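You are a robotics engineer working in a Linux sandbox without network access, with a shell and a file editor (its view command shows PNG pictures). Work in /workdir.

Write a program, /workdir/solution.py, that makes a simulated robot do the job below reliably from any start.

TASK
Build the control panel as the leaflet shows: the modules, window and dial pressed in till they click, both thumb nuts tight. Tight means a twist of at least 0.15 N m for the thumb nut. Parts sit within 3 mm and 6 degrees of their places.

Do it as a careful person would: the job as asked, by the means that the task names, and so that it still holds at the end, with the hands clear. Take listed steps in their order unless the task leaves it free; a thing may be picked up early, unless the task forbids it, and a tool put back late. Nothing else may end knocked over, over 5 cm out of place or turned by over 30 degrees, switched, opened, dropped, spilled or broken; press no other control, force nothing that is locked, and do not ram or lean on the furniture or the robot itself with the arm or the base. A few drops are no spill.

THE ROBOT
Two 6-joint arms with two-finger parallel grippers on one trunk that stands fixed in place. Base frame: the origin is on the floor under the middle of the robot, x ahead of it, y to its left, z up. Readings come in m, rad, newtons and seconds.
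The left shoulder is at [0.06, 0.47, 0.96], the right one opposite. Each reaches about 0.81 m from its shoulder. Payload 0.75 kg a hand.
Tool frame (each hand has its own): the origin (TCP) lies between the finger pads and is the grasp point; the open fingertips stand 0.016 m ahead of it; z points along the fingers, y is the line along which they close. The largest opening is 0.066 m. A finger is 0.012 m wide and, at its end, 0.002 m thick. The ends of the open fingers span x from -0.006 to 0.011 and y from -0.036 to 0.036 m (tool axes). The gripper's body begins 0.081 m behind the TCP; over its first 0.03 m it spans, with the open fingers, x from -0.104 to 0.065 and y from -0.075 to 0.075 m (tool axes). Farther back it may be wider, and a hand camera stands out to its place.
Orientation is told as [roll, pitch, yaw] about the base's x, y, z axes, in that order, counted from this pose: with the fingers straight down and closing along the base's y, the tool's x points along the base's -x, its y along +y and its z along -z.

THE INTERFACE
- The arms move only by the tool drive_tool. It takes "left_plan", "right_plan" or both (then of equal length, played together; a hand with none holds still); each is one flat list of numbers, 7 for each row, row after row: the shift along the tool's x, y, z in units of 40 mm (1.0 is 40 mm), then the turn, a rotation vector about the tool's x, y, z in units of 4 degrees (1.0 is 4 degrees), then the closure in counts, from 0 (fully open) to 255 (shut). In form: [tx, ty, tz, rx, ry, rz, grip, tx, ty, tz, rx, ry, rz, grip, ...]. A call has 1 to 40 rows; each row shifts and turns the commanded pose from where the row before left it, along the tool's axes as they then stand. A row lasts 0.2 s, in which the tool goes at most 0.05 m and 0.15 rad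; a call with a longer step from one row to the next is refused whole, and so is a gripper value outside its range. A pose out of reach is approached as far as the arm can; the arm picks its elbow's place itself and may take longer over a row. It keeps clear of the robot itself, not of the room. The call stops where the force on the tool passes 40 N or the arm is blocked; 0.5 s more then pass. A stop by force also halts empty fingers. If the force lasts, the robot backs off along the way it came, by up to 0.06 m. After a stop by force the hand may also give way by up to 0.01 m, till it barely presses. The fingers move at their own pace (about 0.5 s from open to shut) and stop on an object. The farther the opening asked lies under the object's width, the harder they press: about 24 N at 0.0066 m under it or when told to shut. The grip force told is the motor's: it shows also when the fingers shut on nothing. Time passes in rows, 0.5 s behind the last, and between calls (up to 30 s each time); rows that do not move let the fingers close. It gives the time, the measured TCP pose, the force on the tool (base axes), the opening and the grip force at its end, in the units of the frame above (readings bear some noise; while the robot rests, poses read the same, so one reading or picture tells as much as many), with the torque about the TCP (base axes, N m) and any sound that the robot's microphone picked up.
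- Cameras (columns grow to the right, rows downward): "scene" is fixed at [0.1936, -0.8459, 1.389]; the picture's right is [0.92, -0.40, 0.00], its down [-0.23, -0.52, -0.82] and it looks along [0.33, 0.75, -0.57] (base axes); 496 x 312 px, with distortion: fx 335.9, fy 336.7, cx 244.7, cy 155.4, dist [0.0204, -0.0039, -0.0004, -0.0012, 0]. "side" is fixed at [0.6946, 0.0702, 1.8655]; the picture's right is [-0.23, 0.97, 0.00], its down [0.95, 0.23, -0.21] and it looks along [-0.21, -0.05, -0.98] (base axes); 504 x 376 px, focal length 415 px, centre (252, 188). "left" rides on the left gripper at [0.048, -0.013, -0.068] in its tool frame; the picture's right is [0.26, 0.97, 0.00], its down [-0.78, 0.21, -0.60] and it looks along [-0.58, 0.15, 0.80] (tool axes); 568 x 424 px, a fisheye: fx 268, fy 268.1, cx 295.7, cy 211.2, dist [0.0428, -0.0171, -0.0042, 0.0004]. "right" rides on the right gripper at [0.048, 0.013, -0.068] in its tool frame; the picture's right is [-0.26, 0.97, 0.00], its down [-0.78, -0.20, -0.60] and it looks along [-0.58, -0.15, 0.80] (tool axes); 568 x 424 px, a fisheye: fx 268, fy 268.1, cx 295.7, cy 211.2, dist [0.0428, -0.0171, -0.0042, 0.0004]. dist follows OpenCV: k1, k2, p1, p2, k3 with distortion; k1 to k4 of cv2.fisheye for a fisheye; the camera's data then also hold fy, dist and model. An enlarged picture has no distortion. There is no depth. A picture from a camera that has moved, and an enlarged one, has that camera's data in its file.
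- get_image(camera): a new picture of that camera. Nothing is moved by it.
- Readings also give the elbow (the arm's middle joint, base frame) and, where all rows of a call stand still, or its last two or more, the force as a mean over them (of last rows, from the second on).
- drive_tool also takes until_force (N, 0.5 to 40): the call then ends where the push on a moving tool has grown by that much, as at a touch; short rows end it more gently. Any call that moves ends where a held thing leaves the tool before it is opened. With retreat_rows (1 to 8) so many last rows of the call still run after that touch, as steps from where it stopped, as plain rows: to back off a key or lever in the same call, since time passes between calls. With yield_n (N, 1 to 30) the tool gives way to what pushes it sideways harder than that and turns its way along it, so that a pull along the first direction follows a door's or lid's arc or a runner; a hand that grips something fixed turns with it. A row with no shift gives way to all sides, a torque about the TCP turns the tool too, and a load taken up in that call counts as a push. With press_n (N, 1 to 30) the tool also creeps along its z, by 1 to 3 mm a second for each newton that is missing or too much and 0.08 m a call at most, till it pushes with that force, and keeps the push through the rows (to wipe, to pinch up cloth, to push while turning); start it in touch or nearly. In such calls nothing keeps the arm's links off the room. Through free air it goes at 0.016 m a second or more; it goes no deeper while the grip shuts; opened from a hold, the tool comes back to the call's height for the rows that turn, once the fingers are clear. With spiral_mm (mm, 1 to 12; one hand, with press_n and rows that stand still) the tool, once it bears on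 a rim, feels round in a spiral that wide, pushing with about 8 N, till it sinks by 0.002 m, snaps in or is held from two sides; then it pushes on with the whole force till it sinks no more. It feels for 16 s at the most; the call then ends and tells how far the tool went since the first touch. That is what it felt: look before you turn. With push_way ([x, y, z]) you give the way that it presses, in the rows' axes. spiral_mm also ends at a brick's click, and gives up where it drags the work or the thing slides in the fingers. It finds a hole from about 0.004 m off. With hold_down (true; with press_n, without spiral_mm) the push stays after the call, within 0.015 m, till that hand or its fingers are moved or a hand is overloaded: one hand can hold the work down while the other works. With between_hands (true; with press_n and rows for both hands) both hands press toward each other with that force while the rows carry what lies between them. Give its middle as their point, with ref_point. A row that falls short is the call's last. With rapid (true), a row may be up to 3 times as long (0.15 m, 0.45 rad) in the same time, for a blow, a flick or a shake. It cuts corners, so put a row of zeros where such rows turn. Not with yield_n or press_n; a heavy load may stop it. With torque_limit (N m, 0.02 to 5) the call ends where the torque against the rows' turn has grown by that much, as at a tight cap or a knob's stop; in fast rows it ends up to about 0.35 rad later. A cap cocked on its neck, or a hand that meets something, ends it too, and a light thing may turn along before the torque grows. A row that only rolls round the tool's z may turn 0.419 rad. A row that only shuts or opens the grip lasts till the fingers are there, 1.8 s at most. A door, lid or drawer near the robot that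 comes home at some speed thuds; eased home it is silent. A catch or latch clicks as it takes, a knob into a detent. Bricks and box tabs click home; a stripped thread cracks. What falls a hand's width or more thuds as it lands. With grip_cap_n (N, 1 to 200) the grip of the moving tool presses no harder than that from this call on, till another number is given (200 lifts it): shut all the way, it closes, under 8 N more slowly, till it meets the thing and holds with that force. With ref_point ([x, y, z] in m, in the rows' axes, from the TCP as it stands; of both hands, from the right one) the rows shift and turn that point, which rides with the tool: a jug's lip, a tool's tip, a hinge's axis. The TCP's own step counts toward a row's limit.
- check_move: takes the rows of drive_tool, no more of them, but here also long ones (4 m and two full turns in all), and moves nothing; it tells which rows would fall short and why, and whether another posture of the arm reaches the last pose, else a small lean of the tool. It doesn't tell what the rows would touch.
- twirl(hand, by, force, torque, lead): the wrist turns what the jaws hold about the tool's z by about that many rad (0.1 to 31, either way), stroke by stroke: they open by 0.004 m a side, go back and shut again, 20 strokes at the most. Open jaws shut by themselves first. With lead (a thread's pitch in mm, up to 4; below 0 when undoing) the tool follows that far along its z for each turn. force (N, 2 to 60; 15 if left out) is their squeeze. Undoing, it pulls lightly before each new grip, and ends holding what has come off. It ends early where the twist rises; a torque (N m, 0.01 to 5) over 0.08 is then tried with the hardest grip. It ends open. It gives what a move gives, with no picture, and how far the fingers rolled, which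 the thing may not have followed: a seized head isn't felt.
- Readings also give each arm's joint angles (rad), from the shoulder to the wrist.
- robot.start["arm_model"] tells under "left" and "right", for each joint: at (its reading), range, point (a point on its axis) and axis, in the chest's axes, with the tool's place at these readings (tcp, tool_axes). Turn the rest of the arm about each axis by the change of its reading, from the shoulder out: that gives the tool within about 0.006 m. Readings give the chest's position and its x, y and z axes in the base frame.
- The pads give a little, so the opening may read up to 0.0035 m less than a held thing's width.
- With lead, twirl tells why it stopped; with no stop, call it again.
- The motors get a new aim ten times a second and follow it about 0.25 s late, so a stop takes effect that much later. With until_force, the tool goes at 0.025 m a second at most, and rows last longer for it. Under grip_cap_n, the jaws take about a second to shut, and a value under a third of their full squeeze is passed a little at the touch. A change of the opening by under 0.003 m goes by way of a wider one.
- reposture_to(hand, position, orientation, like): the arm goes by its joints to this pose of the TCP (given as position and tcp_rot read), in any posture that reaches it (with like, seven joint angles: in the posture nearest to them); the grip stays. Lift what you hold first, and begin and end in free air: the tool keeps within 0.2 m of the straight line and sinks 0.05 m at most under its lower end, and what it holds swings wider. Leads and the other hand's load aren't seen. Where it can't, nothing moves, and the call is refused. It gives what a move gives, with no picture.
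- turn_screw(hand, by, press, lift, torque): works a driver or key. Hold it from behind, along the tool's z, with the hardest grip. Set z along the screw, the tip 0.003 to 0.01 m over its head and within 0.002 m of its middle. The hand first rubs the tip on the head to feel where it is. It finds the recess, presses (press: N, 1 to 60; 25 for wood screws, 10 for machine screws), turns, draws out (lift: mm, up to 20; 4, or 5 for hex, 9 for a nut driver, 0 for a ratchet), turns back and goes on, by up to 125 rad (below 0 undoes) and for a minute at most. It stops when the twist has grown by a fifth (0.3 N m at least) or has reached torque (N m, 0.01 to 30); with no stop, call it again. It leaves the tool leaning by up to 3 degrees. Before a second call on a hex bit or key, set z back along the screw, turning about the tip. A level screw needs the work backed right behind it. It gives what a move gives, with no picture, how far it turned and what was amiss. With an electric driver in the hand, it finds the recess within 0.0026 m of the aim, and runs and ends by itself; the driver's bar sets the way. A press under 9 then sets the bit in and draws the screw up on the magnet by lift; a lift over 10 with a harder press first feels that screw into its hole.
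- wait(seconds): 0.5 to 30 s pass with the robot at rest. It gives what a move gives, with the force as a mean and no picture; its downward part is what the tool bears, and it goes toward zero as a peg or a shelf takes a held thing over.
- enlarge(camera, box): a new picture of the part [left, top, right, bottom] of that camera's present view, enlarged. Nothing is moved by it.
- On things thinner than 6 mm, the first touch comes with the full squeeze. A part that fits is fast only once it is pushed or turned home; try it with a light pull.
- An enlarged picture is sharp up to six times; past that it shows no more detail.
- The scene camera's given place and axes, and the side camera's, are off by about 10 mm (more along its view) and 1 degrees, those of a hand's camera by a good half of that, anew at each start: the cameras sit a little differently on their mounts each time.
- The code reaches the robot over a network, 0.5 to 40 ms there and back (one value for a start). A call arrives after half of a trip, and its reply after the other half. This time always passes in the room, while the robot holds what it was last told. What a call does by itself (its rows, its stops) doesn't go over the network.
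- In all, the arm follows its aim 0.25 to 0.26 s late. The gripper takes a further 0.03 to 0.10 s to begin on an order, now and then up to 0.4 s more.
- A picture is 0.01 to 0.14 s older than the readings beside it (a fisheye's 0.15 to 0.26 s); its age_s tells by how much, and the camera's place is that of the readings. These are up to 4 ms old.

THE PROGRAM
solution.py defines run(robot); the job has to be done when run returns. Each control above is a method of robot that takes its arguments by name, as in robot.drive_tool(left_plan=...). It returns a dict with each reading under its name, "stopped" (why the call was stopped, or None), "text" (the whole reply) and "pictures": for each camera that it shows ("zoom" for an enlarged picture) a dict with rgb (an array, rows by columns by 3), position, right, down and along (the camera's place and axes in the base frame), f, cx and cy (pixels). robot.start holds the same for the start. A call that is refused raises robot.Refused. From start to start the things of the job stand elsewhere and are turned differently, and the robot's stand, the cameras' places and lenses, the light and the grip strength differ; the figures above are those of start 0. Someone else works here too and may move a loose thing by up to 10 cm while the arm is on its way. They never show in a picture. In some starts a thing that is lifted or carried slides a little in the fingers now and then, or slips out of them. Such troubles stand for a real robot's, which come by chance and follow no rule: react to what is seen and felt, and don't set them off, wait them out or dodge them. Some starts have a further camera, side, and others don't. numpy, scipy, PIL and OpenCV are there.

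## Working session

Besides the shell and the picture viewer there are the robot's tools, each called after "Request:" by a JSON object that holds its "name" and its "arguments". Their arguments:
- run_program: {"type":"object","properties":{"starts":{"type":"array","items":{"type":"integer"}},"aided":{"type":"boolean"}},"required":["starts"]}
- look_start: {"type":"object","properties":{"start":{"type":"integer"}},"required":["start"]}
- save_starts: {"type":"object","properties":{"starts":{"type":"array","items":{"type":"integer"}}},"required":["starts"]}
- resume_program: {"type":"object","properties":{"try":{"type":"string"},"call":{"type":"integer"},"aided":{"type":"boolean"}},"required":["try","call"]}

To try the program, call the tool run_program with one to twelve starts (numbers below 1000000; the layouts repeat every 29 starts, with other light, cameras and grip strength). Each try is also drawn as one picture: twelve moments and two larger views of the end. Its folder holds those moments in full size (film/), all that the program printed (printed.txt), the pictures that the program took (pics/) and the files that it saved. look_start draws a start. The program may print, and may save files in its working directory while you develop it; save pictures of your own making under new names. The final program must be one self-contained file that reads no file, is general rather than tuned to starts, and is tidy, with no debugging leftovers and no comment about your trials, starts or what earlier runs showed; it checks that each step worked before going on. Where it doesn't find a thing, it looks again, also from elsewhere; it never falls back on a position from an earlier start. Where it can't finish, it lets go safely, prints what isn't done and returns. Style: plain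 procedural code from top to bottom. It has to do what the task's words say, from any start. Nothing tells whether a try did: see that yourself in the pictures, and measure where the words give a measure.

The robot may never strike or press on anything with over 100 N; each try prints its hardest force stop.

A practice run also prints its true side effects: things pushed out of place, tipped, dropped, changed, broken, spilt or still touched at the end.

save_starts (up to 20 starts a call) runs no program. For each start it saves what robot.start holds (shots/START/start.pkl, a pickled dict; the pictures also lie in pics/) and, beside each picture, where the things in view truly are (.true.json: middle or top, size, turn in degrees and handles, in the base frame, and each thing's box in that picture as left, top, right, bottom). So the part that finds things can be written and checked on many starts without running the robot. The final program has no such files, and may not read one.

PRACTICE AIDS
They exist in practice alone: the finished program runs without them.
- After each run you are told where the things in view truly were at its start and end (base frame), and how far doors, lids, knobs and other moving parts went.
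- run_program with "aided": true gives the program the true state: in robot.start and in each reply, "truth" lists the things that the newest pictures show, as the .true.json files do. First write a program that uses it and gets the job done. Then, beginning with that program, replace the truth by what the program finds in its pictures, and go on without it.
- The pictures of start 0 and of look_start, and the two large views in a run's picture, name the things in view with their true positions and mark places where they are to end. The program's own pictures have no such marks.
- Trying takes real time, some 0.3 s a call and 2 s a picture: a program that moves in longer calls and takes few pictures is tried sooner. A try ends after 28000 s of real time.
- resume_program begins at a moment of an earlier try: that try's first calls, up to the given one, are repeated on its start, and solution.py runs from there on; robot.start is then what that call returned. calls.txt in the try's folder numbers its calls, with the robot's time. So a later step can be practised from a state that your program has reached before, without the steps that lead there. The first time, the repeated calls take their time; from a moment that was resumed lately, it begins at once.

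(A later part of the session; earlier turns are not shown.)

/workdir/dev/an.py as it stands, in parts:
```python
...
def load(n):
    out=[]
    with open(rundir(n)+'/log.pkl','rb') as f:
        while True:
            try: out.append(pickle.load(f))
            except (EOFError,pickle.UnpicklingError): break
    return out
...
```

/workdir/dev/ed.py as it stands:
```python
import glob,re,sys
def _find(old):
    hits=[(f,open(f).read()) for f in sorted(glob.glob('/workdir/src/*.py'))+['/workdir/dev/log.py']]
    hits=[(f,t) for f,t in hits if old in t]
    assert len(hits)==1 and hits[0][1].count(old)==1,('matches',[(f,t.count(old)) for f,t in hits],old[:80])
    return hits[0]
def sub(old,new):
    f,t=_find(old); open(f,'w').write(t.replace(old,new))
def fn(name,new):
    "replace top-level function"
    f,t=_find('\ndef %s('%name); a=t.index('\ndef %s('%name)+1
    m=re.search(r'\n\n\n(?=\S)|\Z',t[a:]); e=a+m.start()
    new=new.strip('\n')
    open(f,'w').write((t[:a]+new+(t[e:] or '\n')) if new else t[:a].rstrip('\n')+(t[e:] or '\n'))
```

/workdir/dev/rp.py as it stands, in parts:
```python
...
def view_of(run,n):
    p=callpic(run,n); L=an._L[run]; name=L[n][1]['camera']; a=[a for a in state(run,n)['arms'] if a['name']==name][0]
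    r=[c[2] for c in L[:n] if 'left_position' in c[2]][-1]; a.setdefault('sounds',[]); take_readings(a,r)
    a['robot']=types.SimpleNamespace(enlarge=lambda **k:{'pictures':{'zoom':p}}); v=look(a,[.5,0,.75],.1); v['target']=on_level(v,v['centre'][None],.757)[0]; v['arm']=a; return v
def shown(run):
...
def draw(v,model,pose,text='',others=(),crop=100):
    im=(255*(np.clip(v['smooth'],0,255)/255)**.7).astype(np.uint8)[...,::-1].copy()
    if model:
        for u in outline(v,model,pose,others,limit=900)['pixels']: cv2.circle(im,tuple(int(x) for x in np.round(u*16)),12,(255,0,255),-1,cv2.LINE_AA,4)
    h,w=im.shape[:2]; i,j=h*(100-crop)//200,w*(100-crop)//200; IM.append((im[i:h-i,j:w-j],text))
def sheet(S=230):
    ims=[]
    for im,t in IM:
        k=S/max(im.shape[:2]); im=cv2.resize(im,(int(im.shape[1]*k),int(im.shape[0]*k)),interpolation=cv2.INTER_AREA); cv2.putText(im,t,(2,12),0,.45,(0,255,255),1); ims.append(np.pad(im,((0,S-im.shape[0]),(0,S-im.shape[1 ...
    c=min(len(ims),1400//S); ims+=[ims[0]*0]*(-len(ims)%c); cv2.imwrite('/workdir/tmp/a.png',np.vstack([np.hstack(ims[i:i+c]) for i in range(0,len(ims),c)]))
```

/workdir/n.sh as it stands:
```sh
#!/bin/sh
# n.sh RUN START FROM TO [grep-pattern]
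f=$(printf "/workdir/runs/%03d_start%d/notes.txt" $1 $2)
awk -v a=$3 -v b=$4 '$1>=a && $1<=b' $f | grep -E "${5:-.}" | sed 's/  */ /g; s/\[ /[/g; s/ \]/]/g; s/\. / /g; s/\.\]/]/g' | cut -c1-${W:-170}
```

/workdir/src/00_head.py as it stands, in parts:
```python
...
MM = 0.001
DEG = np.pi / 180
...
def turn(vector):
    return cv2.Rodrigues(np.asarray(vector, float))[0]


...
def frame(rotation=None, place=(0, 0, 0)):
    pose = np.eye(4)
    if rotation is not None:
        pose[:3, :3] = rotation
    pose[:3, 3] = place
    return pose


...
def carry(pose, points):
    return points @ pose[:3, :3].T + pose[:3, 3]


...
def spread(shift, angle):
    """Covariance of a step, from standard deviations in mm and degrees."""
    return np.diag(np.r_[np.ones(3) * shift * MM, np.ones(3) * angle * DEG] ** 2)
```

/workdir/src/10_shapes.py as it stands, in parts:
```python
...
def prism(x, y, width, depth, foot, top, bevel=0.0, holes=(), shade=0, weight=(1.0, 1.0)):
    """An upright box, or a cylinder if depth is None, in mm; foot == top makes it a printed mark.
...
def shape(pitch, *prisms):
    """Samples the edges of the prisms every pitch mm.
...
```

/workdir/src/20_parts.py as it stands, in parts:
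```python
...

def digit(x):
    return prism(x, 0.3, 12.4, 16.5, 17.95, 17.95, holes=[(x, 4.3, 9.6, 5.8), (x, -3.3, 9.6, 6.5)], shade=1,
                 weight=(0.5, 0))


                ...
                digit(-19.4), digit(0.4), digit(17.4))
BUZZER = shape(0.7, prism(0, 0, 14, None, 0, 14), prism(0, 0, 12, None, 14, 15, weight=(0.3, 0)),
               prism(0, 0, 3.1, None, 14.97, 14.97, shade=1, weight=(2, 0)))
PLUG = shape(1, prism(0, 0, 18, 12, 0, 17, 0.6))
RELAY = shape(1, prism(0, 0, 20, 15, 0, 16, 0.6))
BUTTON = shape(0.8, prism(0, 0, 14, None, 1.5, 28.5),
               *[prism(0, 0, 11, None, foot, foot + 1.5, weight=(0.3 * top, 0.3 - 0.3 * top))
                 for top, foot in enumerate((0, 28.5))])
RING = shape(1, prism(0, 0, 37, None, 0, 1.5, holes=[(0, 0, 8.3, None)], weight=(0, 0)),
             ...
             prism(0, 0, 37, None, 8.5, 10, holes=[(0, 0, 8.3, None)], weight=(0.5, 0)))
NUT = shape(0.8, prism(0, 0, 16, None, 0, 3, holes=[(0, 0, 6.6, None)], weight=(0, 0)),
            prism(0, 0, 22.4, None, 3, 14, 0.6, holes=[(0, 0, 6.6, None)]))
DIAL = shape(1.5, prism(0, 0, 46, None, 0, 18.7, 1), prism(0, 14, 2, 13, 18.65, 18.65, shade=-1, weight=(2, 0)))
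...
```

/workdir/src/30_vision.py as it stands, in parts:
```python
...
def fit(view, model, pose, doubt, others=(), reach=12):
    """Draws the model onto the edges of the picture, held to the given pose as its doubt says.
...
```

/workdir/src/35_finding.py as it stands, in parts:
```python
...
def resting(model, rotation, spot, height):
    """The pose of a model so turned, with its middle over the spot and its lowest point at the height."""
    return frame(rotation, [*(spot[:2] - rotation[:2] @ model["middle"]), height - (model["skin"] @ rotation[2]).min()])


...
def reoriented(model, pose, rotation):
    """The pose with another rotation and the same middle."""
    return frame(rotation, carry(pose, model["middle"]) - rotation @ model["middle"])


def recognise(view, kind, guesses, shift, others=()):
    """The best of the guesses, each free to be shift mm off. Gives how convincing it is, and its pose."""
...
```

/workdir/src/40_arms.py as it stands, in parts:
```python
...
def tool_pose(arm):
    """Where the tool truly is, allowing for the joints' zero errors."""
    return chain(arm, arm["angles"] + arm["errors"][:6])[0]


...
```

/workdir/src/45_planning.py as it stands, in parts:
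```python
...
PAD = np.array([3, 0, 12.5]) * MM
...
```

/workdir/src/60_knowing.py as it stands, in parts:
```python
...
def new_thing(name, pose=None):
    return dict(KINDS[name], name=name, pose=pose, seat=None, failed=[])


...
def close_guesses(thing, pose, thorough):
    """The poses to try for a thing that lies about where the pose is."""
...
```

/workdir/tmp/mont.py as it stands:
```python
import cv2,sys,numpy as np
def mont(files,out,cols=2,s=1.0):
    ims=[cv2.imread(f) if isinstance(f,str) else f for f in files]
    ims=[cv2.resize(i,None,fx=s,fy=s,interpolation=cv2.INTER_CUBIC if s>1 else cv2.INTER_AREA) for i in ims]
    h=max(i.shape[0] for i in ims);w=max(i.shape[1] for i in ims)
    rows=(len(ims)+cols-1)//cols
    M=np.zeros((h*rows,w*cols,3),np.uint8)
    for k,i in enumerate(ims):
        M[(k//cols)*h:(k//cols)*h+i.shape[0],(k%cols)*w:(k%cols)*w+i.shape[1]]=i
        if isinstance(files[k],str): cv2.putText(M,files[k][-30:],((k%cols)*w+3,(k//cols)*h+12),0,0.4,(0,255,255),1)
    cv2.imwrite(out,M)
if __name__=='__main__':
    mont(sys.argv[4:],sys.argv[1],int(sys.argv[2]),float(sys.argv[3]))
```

View /workdir/tmp/a.png

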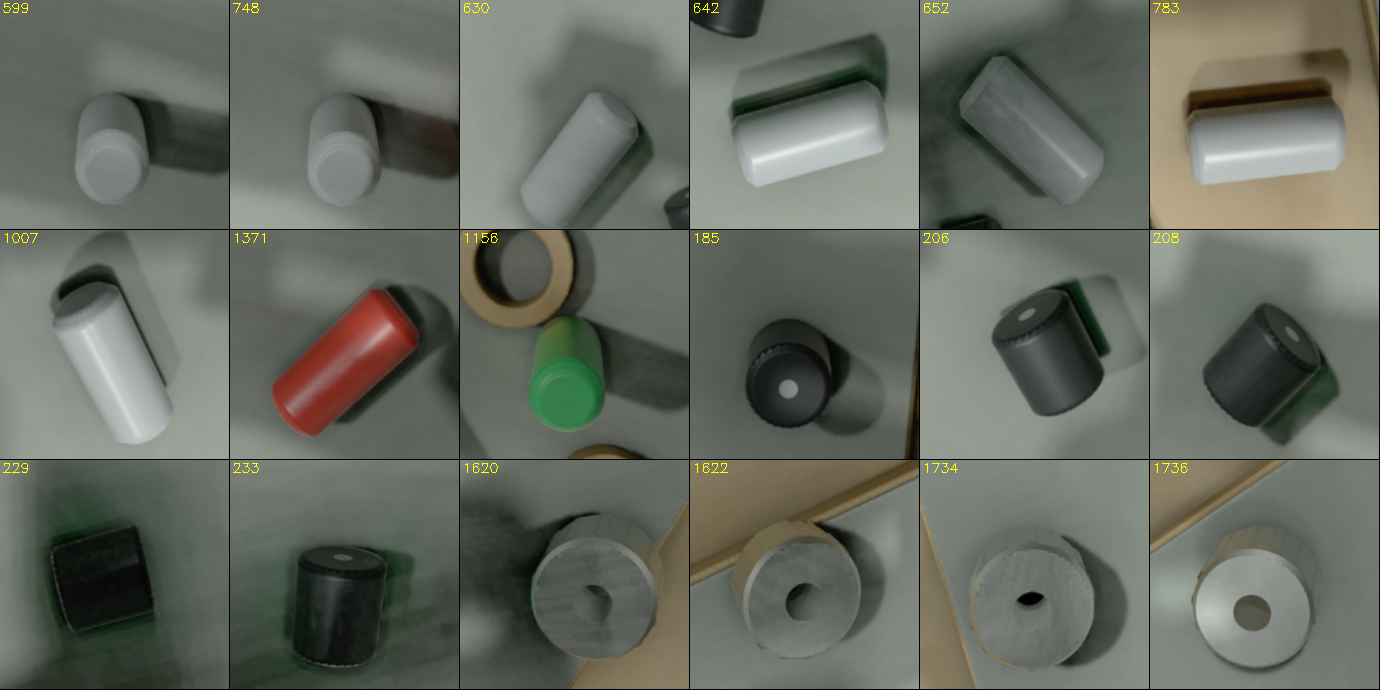

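```bash
cd /workdir/dev && sed -i "s/v\['centre'\]\[None\],.757/np.array([v['free'].shape[::-1]])\/2,.757/" rp.py && python3 - <<'E'
from ed import *
sub('''BUTTON = shape(0.8, prism(0, 0, 14, None, 1.5, 28.5),
               *[prism(0, 0, 11, None, foot, foot + 1.5, weight=(0.3 * top, 0.3 - 0.3 * top))
                 for top, foot in enumerate((0, 28.5))])''','''BUTTON = shape(0.8, *chamfered(14, 30, 1.5))''')
sub('''BUZZER = shape(0.7, prism(0, 0, 14, None, 0, 14), prism(0, 0, 12, None, 14, 15, weight=(0.3, 0)),
               prism(0, 0, 3.1, None, 14.97, 14.97, shade=1, weight=(2, 0)))''','''BUZZER = shape(0.7, *chamfered(14, 15, 1), prism(0, 0, 3.1, None, 14.97, 14.97, shade=1, weight=(2, 0)))''')
sub('''def digit(x):''','''def chamfered(width, height, chamfer):
    return (prism(0, 0, width, None, chamfer, height - chamfer),
            prism(0, 0, width - 2 * chamfer, None, 0, chamfer, weight=(0, 0.3)),
            prism(0, 0, width - 2 * chamfer, None, height - chamfer, height, weight=(0.3, 0)))


def digit(x):''')
sub('''            prism(0, 0, 22.4, None, 3, 14, 0.6, holes=[(0, 0, 6.6, None)]))''','''            prism(0, 0, 22.2, None, 3, 13), prism(0, 0, 20.2, None, 13, 14, holes=[(0, 0, 6.6, None)], weight=(0.7, 0)))''')
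sub('''prism(0, 0, 16, None, 0, 3, holes=[(0, 0, 6.6, None)], weight=(0, 0)),''','''prism(0, 0, 16, None, 0, 3, holes=[(0, 0, 6.6, None)], weight=(0, 0.5)),''')
E
cat > t1.py <<'E'
from rp import *
R=(18,6)
def btn(a,b): return shape(0.8, prism(0,0,14,None,a,30-b),prism(0,0,14-2*a,None,0,a,weight=(0,1)),prism(0,0,14-2*b,None,30-b,30,weight=(1,0)))
for n,name in [(599,'grey button'),(748,'grey button'),(630,'grey button'),(642,'grey button'),(652,'grey button'),(783,'grey button'),(1007,'grey button'),(1371,'red button'),(1156,'green button'),(185,'buzzer'),(206,'buzzer'),(208,'buzzer'),(229,'buzzer'),(233,'buzzer'),(1620,'thumb nut'),(1622,'thumb nut'),(1734,'thumb nut'),(1736,'thumb nut')]:
    v=view_of(R,n); t=new_thing(name); p=resting(t['model'],np.eye(3),v['target'],.748)
    s,f=recognise(v,t,close_guesses(t,p,False),12); g=fit(v,t['model'],reoriented(t['model'],f,f[:3,:3]@turn(np.pi*X)),spread(2,4))
    print(n,name,'%.2f flipped %.2f'%(s,g['share']),'tilt %.0f'%(np.arccos(f[2,2])/DEG),'foot %.1f'%(carry(f,t['model']['skin'])[:,2].min()/MM-748),[(a,b,round(float(fit(v,btn(a,b),f,spread(2,4))['share']),2)) for a,b in((1.5,1.5),(1.5,2),(2,1.5),(1,1.5),(1.5,1))] if 'button' in name else '')
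    draw(v,t['model'],f,str(n),crop=55)
for n in (1624,1631,1745,1751,1772,1797): 
    for d in range(3):
        try: draw(view_of(R,n+d),None,None,str(n+d),crop=70); break
        except AssertionError: pass
sheet()
E
python3 t1.py
```

```text
599 grey button 0.83 flipped 0.83 tilt 1 foot 1.3 [(1.5, 1.5, 0.76), (1.5, 2, 0.8), (2, 1.5, 0.76), (1, 1.5, 0.75), (1.5, 1, 0.66)]
748 grey button 0.82 flipped 0.81 tilt 1 foot 1.0 [(1.5, 1.5, 0.74), (1.5, 2, 0.77), (2, 1.5, 0.74), (1, 1.5, 0.73), (1.5, 1, 0.65)]
630 grey button 0.71 flipped 0.69 tilt 80 foot -0.4 [(1.5, 1.5, 0.62), (1.5, 2, 0.67), (2, 1.5, 0.68), (1, 1.5, 0.59), (1.5, 1, 0.58)]
642 grey button 0.82 flipped 0.82 tilt 91 foot 9.0 [(1.5, 1.5, 0.72), (1.5, 2, 0.7), (2, 1.5, 0.73), (1, 1.5, 0.72), (1.5, 1, 0.65)]
652 grey button 0.74 flipped 0.75 tilt 86 foot 7.3 [(1.5, 1.5, 0.72), (1.5, 2, 0.73), (2, 1.5, 0.67), (1, 1.5, 0.75), (1.5, 1, 0.69)]
783 grey button 0.86 flipped 0.80 tilt 91 foot -5.0 [(1.5, 1.5, 0.82), (1.5, 2, 0.79), (2, 1.5, 0.81), (1, 1.5, 0.91), (1.5, 1, 0.71)]
1007 grey button 0.84 flipped 0.85 tilt 90 foot 0.3 [(1.5, 1.5, 0.83), (1.5, 2, 0.8), (2, 1.5, 0.81), (1, 1.5, 0.83), (1.5, 1, 0.71)]
1371 red button 0.79 flipped 0.79 tilt 87 foot 9.1 [(1.5, 1.5, 0.79), (1.5, 2, 0.71), (2, 1.5, 0.74), (1, 1.5, 0.72), (1.5, 1, 0.74)]
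1156 green button 0.88 flipped 0.88 tilt 0 foot -0.5 [(1.5, 1.5, 0.8), (1.5, 2, 0.8), (2, 1.5, 0.81), (1, 1.5, 0.8), (1.5, 1, 0.73)]
185 buzzer 0.84 flipped 0.84 tilt 0 foot 0.2 
206 buzzer 0.79 flipped 0.78 tilt 90 foot 5.2 
208 buzzer 0.81 flipped 0.78 tilt 89 foot 5.8 
229 buzzer 0.77 flipped 0.84 tilt 91 foot 16.0 
233 buzzer 0.82 flipped 0.80 tilt 90 foot 6.0 
1620 thumb nut 0.73 flipped 0.61 tilt 0 foot 2.3 
1622 thumb nut 0.74 flipped 0.59 tilt 1 foot 2.4 
1734 thumb nut 0.65 flipped 0.50 tilt 0 foot 3.4 
1736 thumb nut 0.68 flipped 0.53 tilt 1 foot 3.4 
```

View /workdir/tmp/a.png

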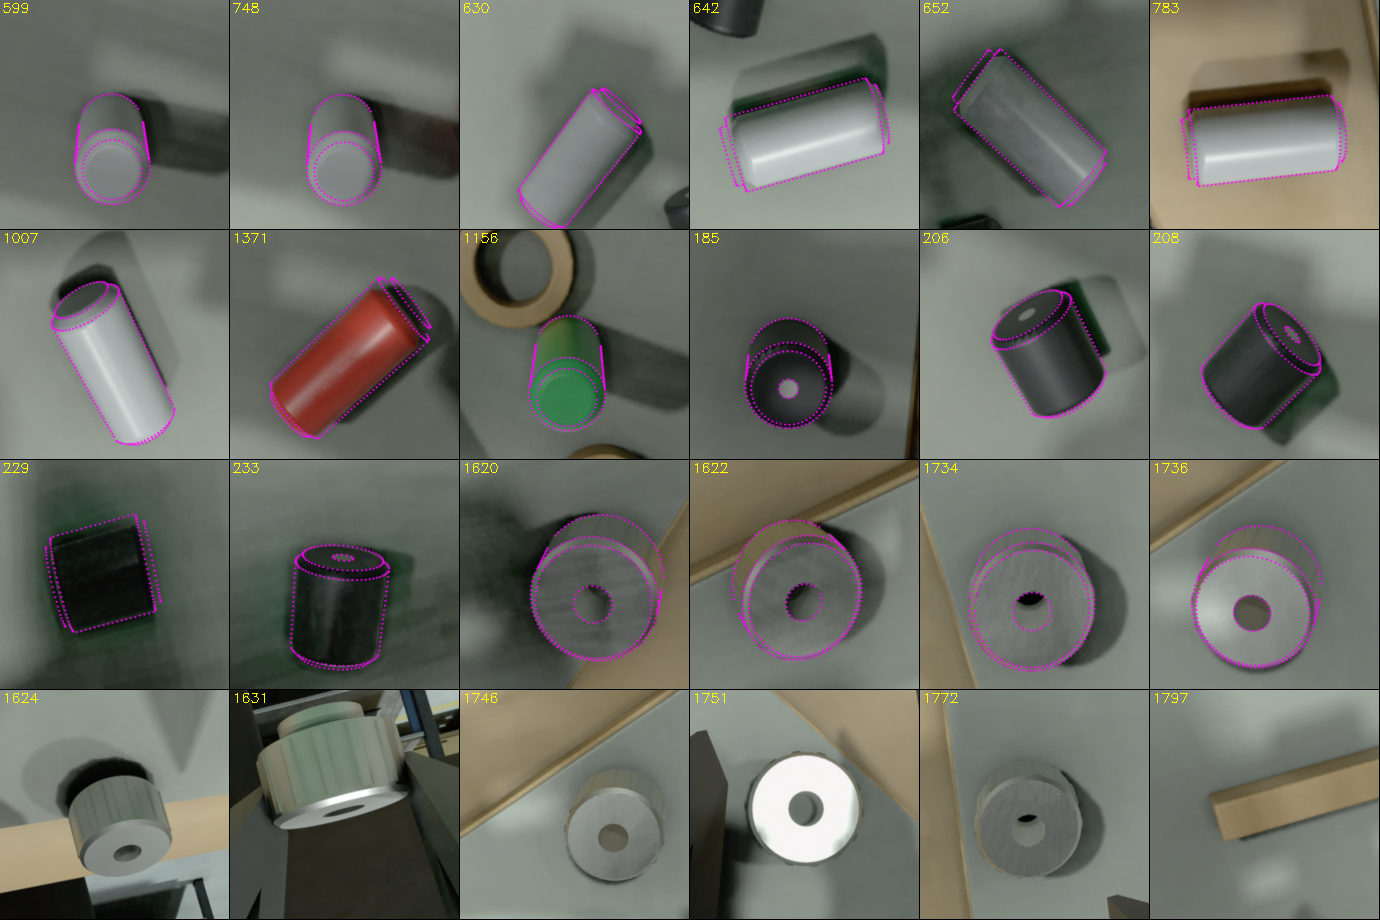

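```bash
cd /workdir/dev && python3 - <<'E'
from rp import *
R=(18,6)
def nut(d,h,c,cd,ch): return shape(.6,prism(0,0,cd,None,0,ch,weight=(0,1)),prism(0,0,d,None,ch+c,h-c),prism(0,0,d-2*c,None,h-c,h,holes=[(0,0,6.6,None)]))
t=new_thing('thumb nut'); V=[]
for n in (1631,1624,1622,1736):
    v=view_of(R,n); p=resting(t['model'],np.eye(3),v['target'],.748)
    if n==1631: p=frame(None,carry(tool_pose(v['arm']),PAD)-.007*Z)
    s,f=recognise(v,t,close_guesses(t,p,n==1631),12); V.append((v,f)); print(s)
x=[22,14,1,14,3]
def sc(x): return [fit(v,nut(*x),f@frame(None,(14-x[1])*MM*Z),spread(3,6),reach=20) for v,f in V]
for it in range(2):
  for i,vals in ((4,(2,2.5,3,3.5,4,5)),(1,(13,14,15,16)),(3,(12,13,14,15,16)),(2,(.8,1,1.2)),(0,(21.5,22,22.5))):
    r=[]
    for a in vals:
        y=list(x); y[i]=a
        if i==1: y[4]+=a-x[1]
        r.append((np.dot([f['share'] for f in sc(y)],[.4,.3,.15,.15]),y))
    x=max(r)[1]; print(i,[round(float(a),2) for a,_ in r],x)
for (v,_),f in zip(V,sc(x)): draw(v,nut(*x),f['pose'],'%.1f'%(f['pose'][2,3]/MM),crop=70)
sheet(340)
E
```

```text
0.7023767483599102
0.8048447583890066
0.7400274362070083
0.68153244606786
4 [0.7, 0.7, 0.66, 0.62, 0.62, 0.6] [22, 14, 1, 14, 2]
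1 [0.71, 0.7, 0.72, 0.7] [22, 15, 1, 14, 3]
3 [0.7, 0.73, 0.72, 0.68, 0.68] [22, 15, 1, 13, 3]
2 [0.75, 0.73, 0.63] [22, 15, 0.8, 13, 3]
0 [0.69, 0.75, 0.74] [22, 15, 0.8, 13, 3]
4 [0.61, 0.59, 0.75, 0.75, 0.74, 0.66] [22, 15, 0.8, 13, 3.5]
1 [0.76, 0.75, 0.75, 0.75] [22, 13, 0.8, 13, 1.5]
3 [0.77, 0.76, 0.77, 0.76, 0.75] [22, 13, 0.8, 14, 1.5]
2 [0.77, 0.71, 0.63] [22, 13, 0.8, 14, 1.5]
0 [0.77, 0.77, 0.76] [21.5, 13, 0.8, 14, 1.5]
```

View /workdir/tmp/a.png

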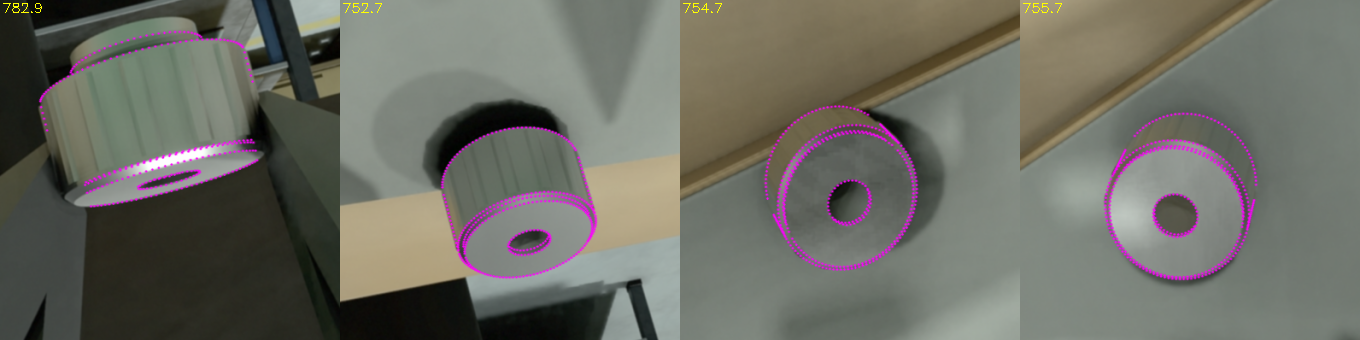

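```bash
cd /workdir && W=120 ./n.sh 18 6 482 499 "slid|press|heard|TRUE|down"; W=120 ./n.sh 18 6 520 529 "slid|press|heard|TRUE|down"; W=120 ./n.sh 18 6 586 595 "slid|press|heard|TRUE|down"; W=120 ./n.sh 18 6 425 470 "slid|TRUE|TROU|panel"; python3 - <<'E'
import sys; sys.path.insert(0,'dev')
from an import *
L=load((18,6))
for n in (*range(489,494),*range(520,526),*range(587,592)):
    k,kw,r,_=L[n]; h='left' if 'left_plan' in kw else 'right'
    if k=='drive_tool': print(n,r[h+'_position'],r[h+'_ft_force'],r[h+'_finger_gap'],kw[h+'_plan'][-1],r.get('heard'))
E
```

```text
482 slid [-1.1 0.9 -0] [1.8 -2.4 -2 -5.1 -7.4 0.1] [-1.5 0.7 4.2]
483 slid [-1.1 0.9 -0] [-1.3 -0.2 -2 -5.5 -7.9 0.2] [11.3 -9.8 4.8]
484 TEXT heard: snap
484 slid [-1.1 0.9 -0] [-3.2 1.6 -7 0.8 1 0] [8.8 -5.5 7.9]
485 TRUE relay [-121.8 26.4] foot 10.00 yaw 179.00 tilt 0 housing [0.481, -0.036] -87.00
486 press 6 [-0.2 0.2 0.2 0.2 0.2 -0] [-10.6 8.9 4.2]
487 press 12 [-0.1 0 -0.1 0.2 0.2 -0] [-0.4 0.3 12.1]
488 press 18 [0.1 0 -0.4 0.3 0.5 -0] [-7 6.7 18.2]
489 press 24 [-0.1 0 -0.7 0.2 0.5 -0] [4.2 -3.4 23.8]
490 press 30 [0 0.3 -2.9 0.4 0.5 -0] [6.5 -5.7 27.7]
491 TEXT heard: pop
496 TRUE relay [-118.6 30.2] foot 15.00 yaw 179.00 tilt 0 housing [0.481, -0.036] -87.00
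520 press 18 [0.4 -0.1 -0.5 -0.1 0.5 0.3] [3.7 -2.6 20.4]
521 TEXT heard: snap
521 press 24 [0.7 -0.1 -0.7 -0.1 0.5 0.3] [-2 2.5 26]
522 TEXT heard: pop
522 press 30 [0.8 -0.2 -1 -0.1 0.5 0.4] [9 -7.2 30.9]
528 TRUE relay [-121.8 26.4] foot 11.00 yaw 181.00 tilt 0 housing [0.48, -0.035] -87.00
586 press 18 [0 0.2 -0.4 0.3 0.3 0] [4.6 -4.3 17.7]
587 press 24 [0 0.1 -0.7 0.1 0.3 0] [-0.4 0.1 22.1]
588 press 30 [-0.3 0.2 -2.6 0.1 0.3 0] [4.5 -5.9 27.3]
589 TEXT heard: pop
594 TRUE relay [-122.3 -28.5] foot 11.00 yaw 1.00 tilt 0 housing [0.474, -0.03] -86.00
426 panel 0.84 [0.6 -3.3 -0 -0.1 -0.3 -0.1]
428 slid [-1 1 -0] [4.4 -2.8 0.5 -5.8 -7.9 -0.1] [-0.1 1.1 4.7]
429 slid [-1 1 -0] [0.3 0.7 0 -5.8 -8.2 -0.3] [10.5 -7.6 3.7]
430 slid [-1 1 -0] [0.2 -0.8 -0.6 0.3 0.1 -0.1] [3.3 -3.6 8.8]
431 TRUE relay [-116 33] foot 14.00 yaw -1.00 tilt 3 housing [0.491, -0.046] -90.00
436 panel 0.79 [-3.5 3.4 0.4 -0.2 -0.4 1.2]
438 slid [-1 1 -0] [3.5 -3.1 1 -5.7 -7.7 -0] [-3.7 4.9 4.6]
439 slid [-1 1 -0] [0.5 0.3 0.4 -5.7 -8.1 -0.3] [10.8 -11.2 3.3]
440 slid [-1 1 -0] [0.5 -0.3 -0.7 0.3 -0.1 -0.2] [4.2 -4.1 11]
441 TRUE relay [-116.5 32] foot 14.00 yaw -2.00 tilt 3 housing [0.488, -0.042] -89.00
446 panel 0.79 [-3.3 3.5 -0.1 -0.1 0.1 1.2]
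452 slid [-1 1 -0] [3.3 -3.3 3 -5.6 -7.9 0.2] [-3.5 4.6 6.9]
453 slid [-1 1 -0] [1.2 -1.2 2.4 -5.9 -8.4 -0.5] [10.1 -8.5 5.4]
454 slid [-1 1 -0] [0.1 -0.8 -0.4 0.3 0.2 0.2] [-2.9 3.3 12]
455 TRUE relay [-116 32.1] foot 14.00 yaw -1.00 tilt 3 housing [0.484, -0.039] -88.00
455 TROUBLE the relay doesn't go into its seat
489 [0.5, 0.0819, 0.7841] [4.2, -3.4, 23.8] 0.0142 255.0 None
490 [0.5001, 0.0822, 0.7818] [6.5, -5.7, 27.7] 0.0143 255.0 None
491 [0.5011, 0.0819, 0.7851] [-15.5, 12.6, 1.5] 0.0142 255.0 pop
492 [0.5037, 0.08, 0.79] [-15.2, 11.8, 2.0] 0.0142 255.0 None
493 [0.5031, 0.0801, 0.79] [-12.5, 10.5, 2.1] 0.0211 173.86363636363637 None
520 [0.4984, 0.0863, 0.7807] [3.7, -2.6, 20.4] 0.0189 255.0 None
521 [0.4987, 0.0863, 0.7805] [-2.0, 2.5, 26.0] 0.0189 255.0 snap
522 [0.4988, 0.0862, 0.7802] [9.0, -7.2, 30.9] 0.0189 255.0 pop
523 [0.4984, 0.0865, 0.7844] [-14.2, 12.7, 1.2] 0.019 255.0 None
524 [0.4995, 0.0858, 0.7856] [-4.6, 2.7, -0.1] 0.0191 255.0 None
525 [0.4983, 0.086, 0.7864] [-10.2, 9.7, 0.8] 0.0262 154.54545454545453 None
587 [0.4364, 0.0873, 0.7823] [-0.4, 0.1, 22.1] 0.019 255.0 None
588 [0.4361, 0.0874, 0.7804] [4.5, -5.9, 27.3] 0.0191 255.0 None
589 [0.4357, 0.0877, 0.7827] [-8.9, 6.7, -0.4] 0.0191 255.0 pop
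590 [0.4363, 0.0875, 0.7847] [-7.4, 6.5, 0.8] 0.0191 255.0 None
591 [0.4365, 0.0874, 0.7849] [-3.6, 2.4, -0.3] 0.0262 154.54545454545453 None
```

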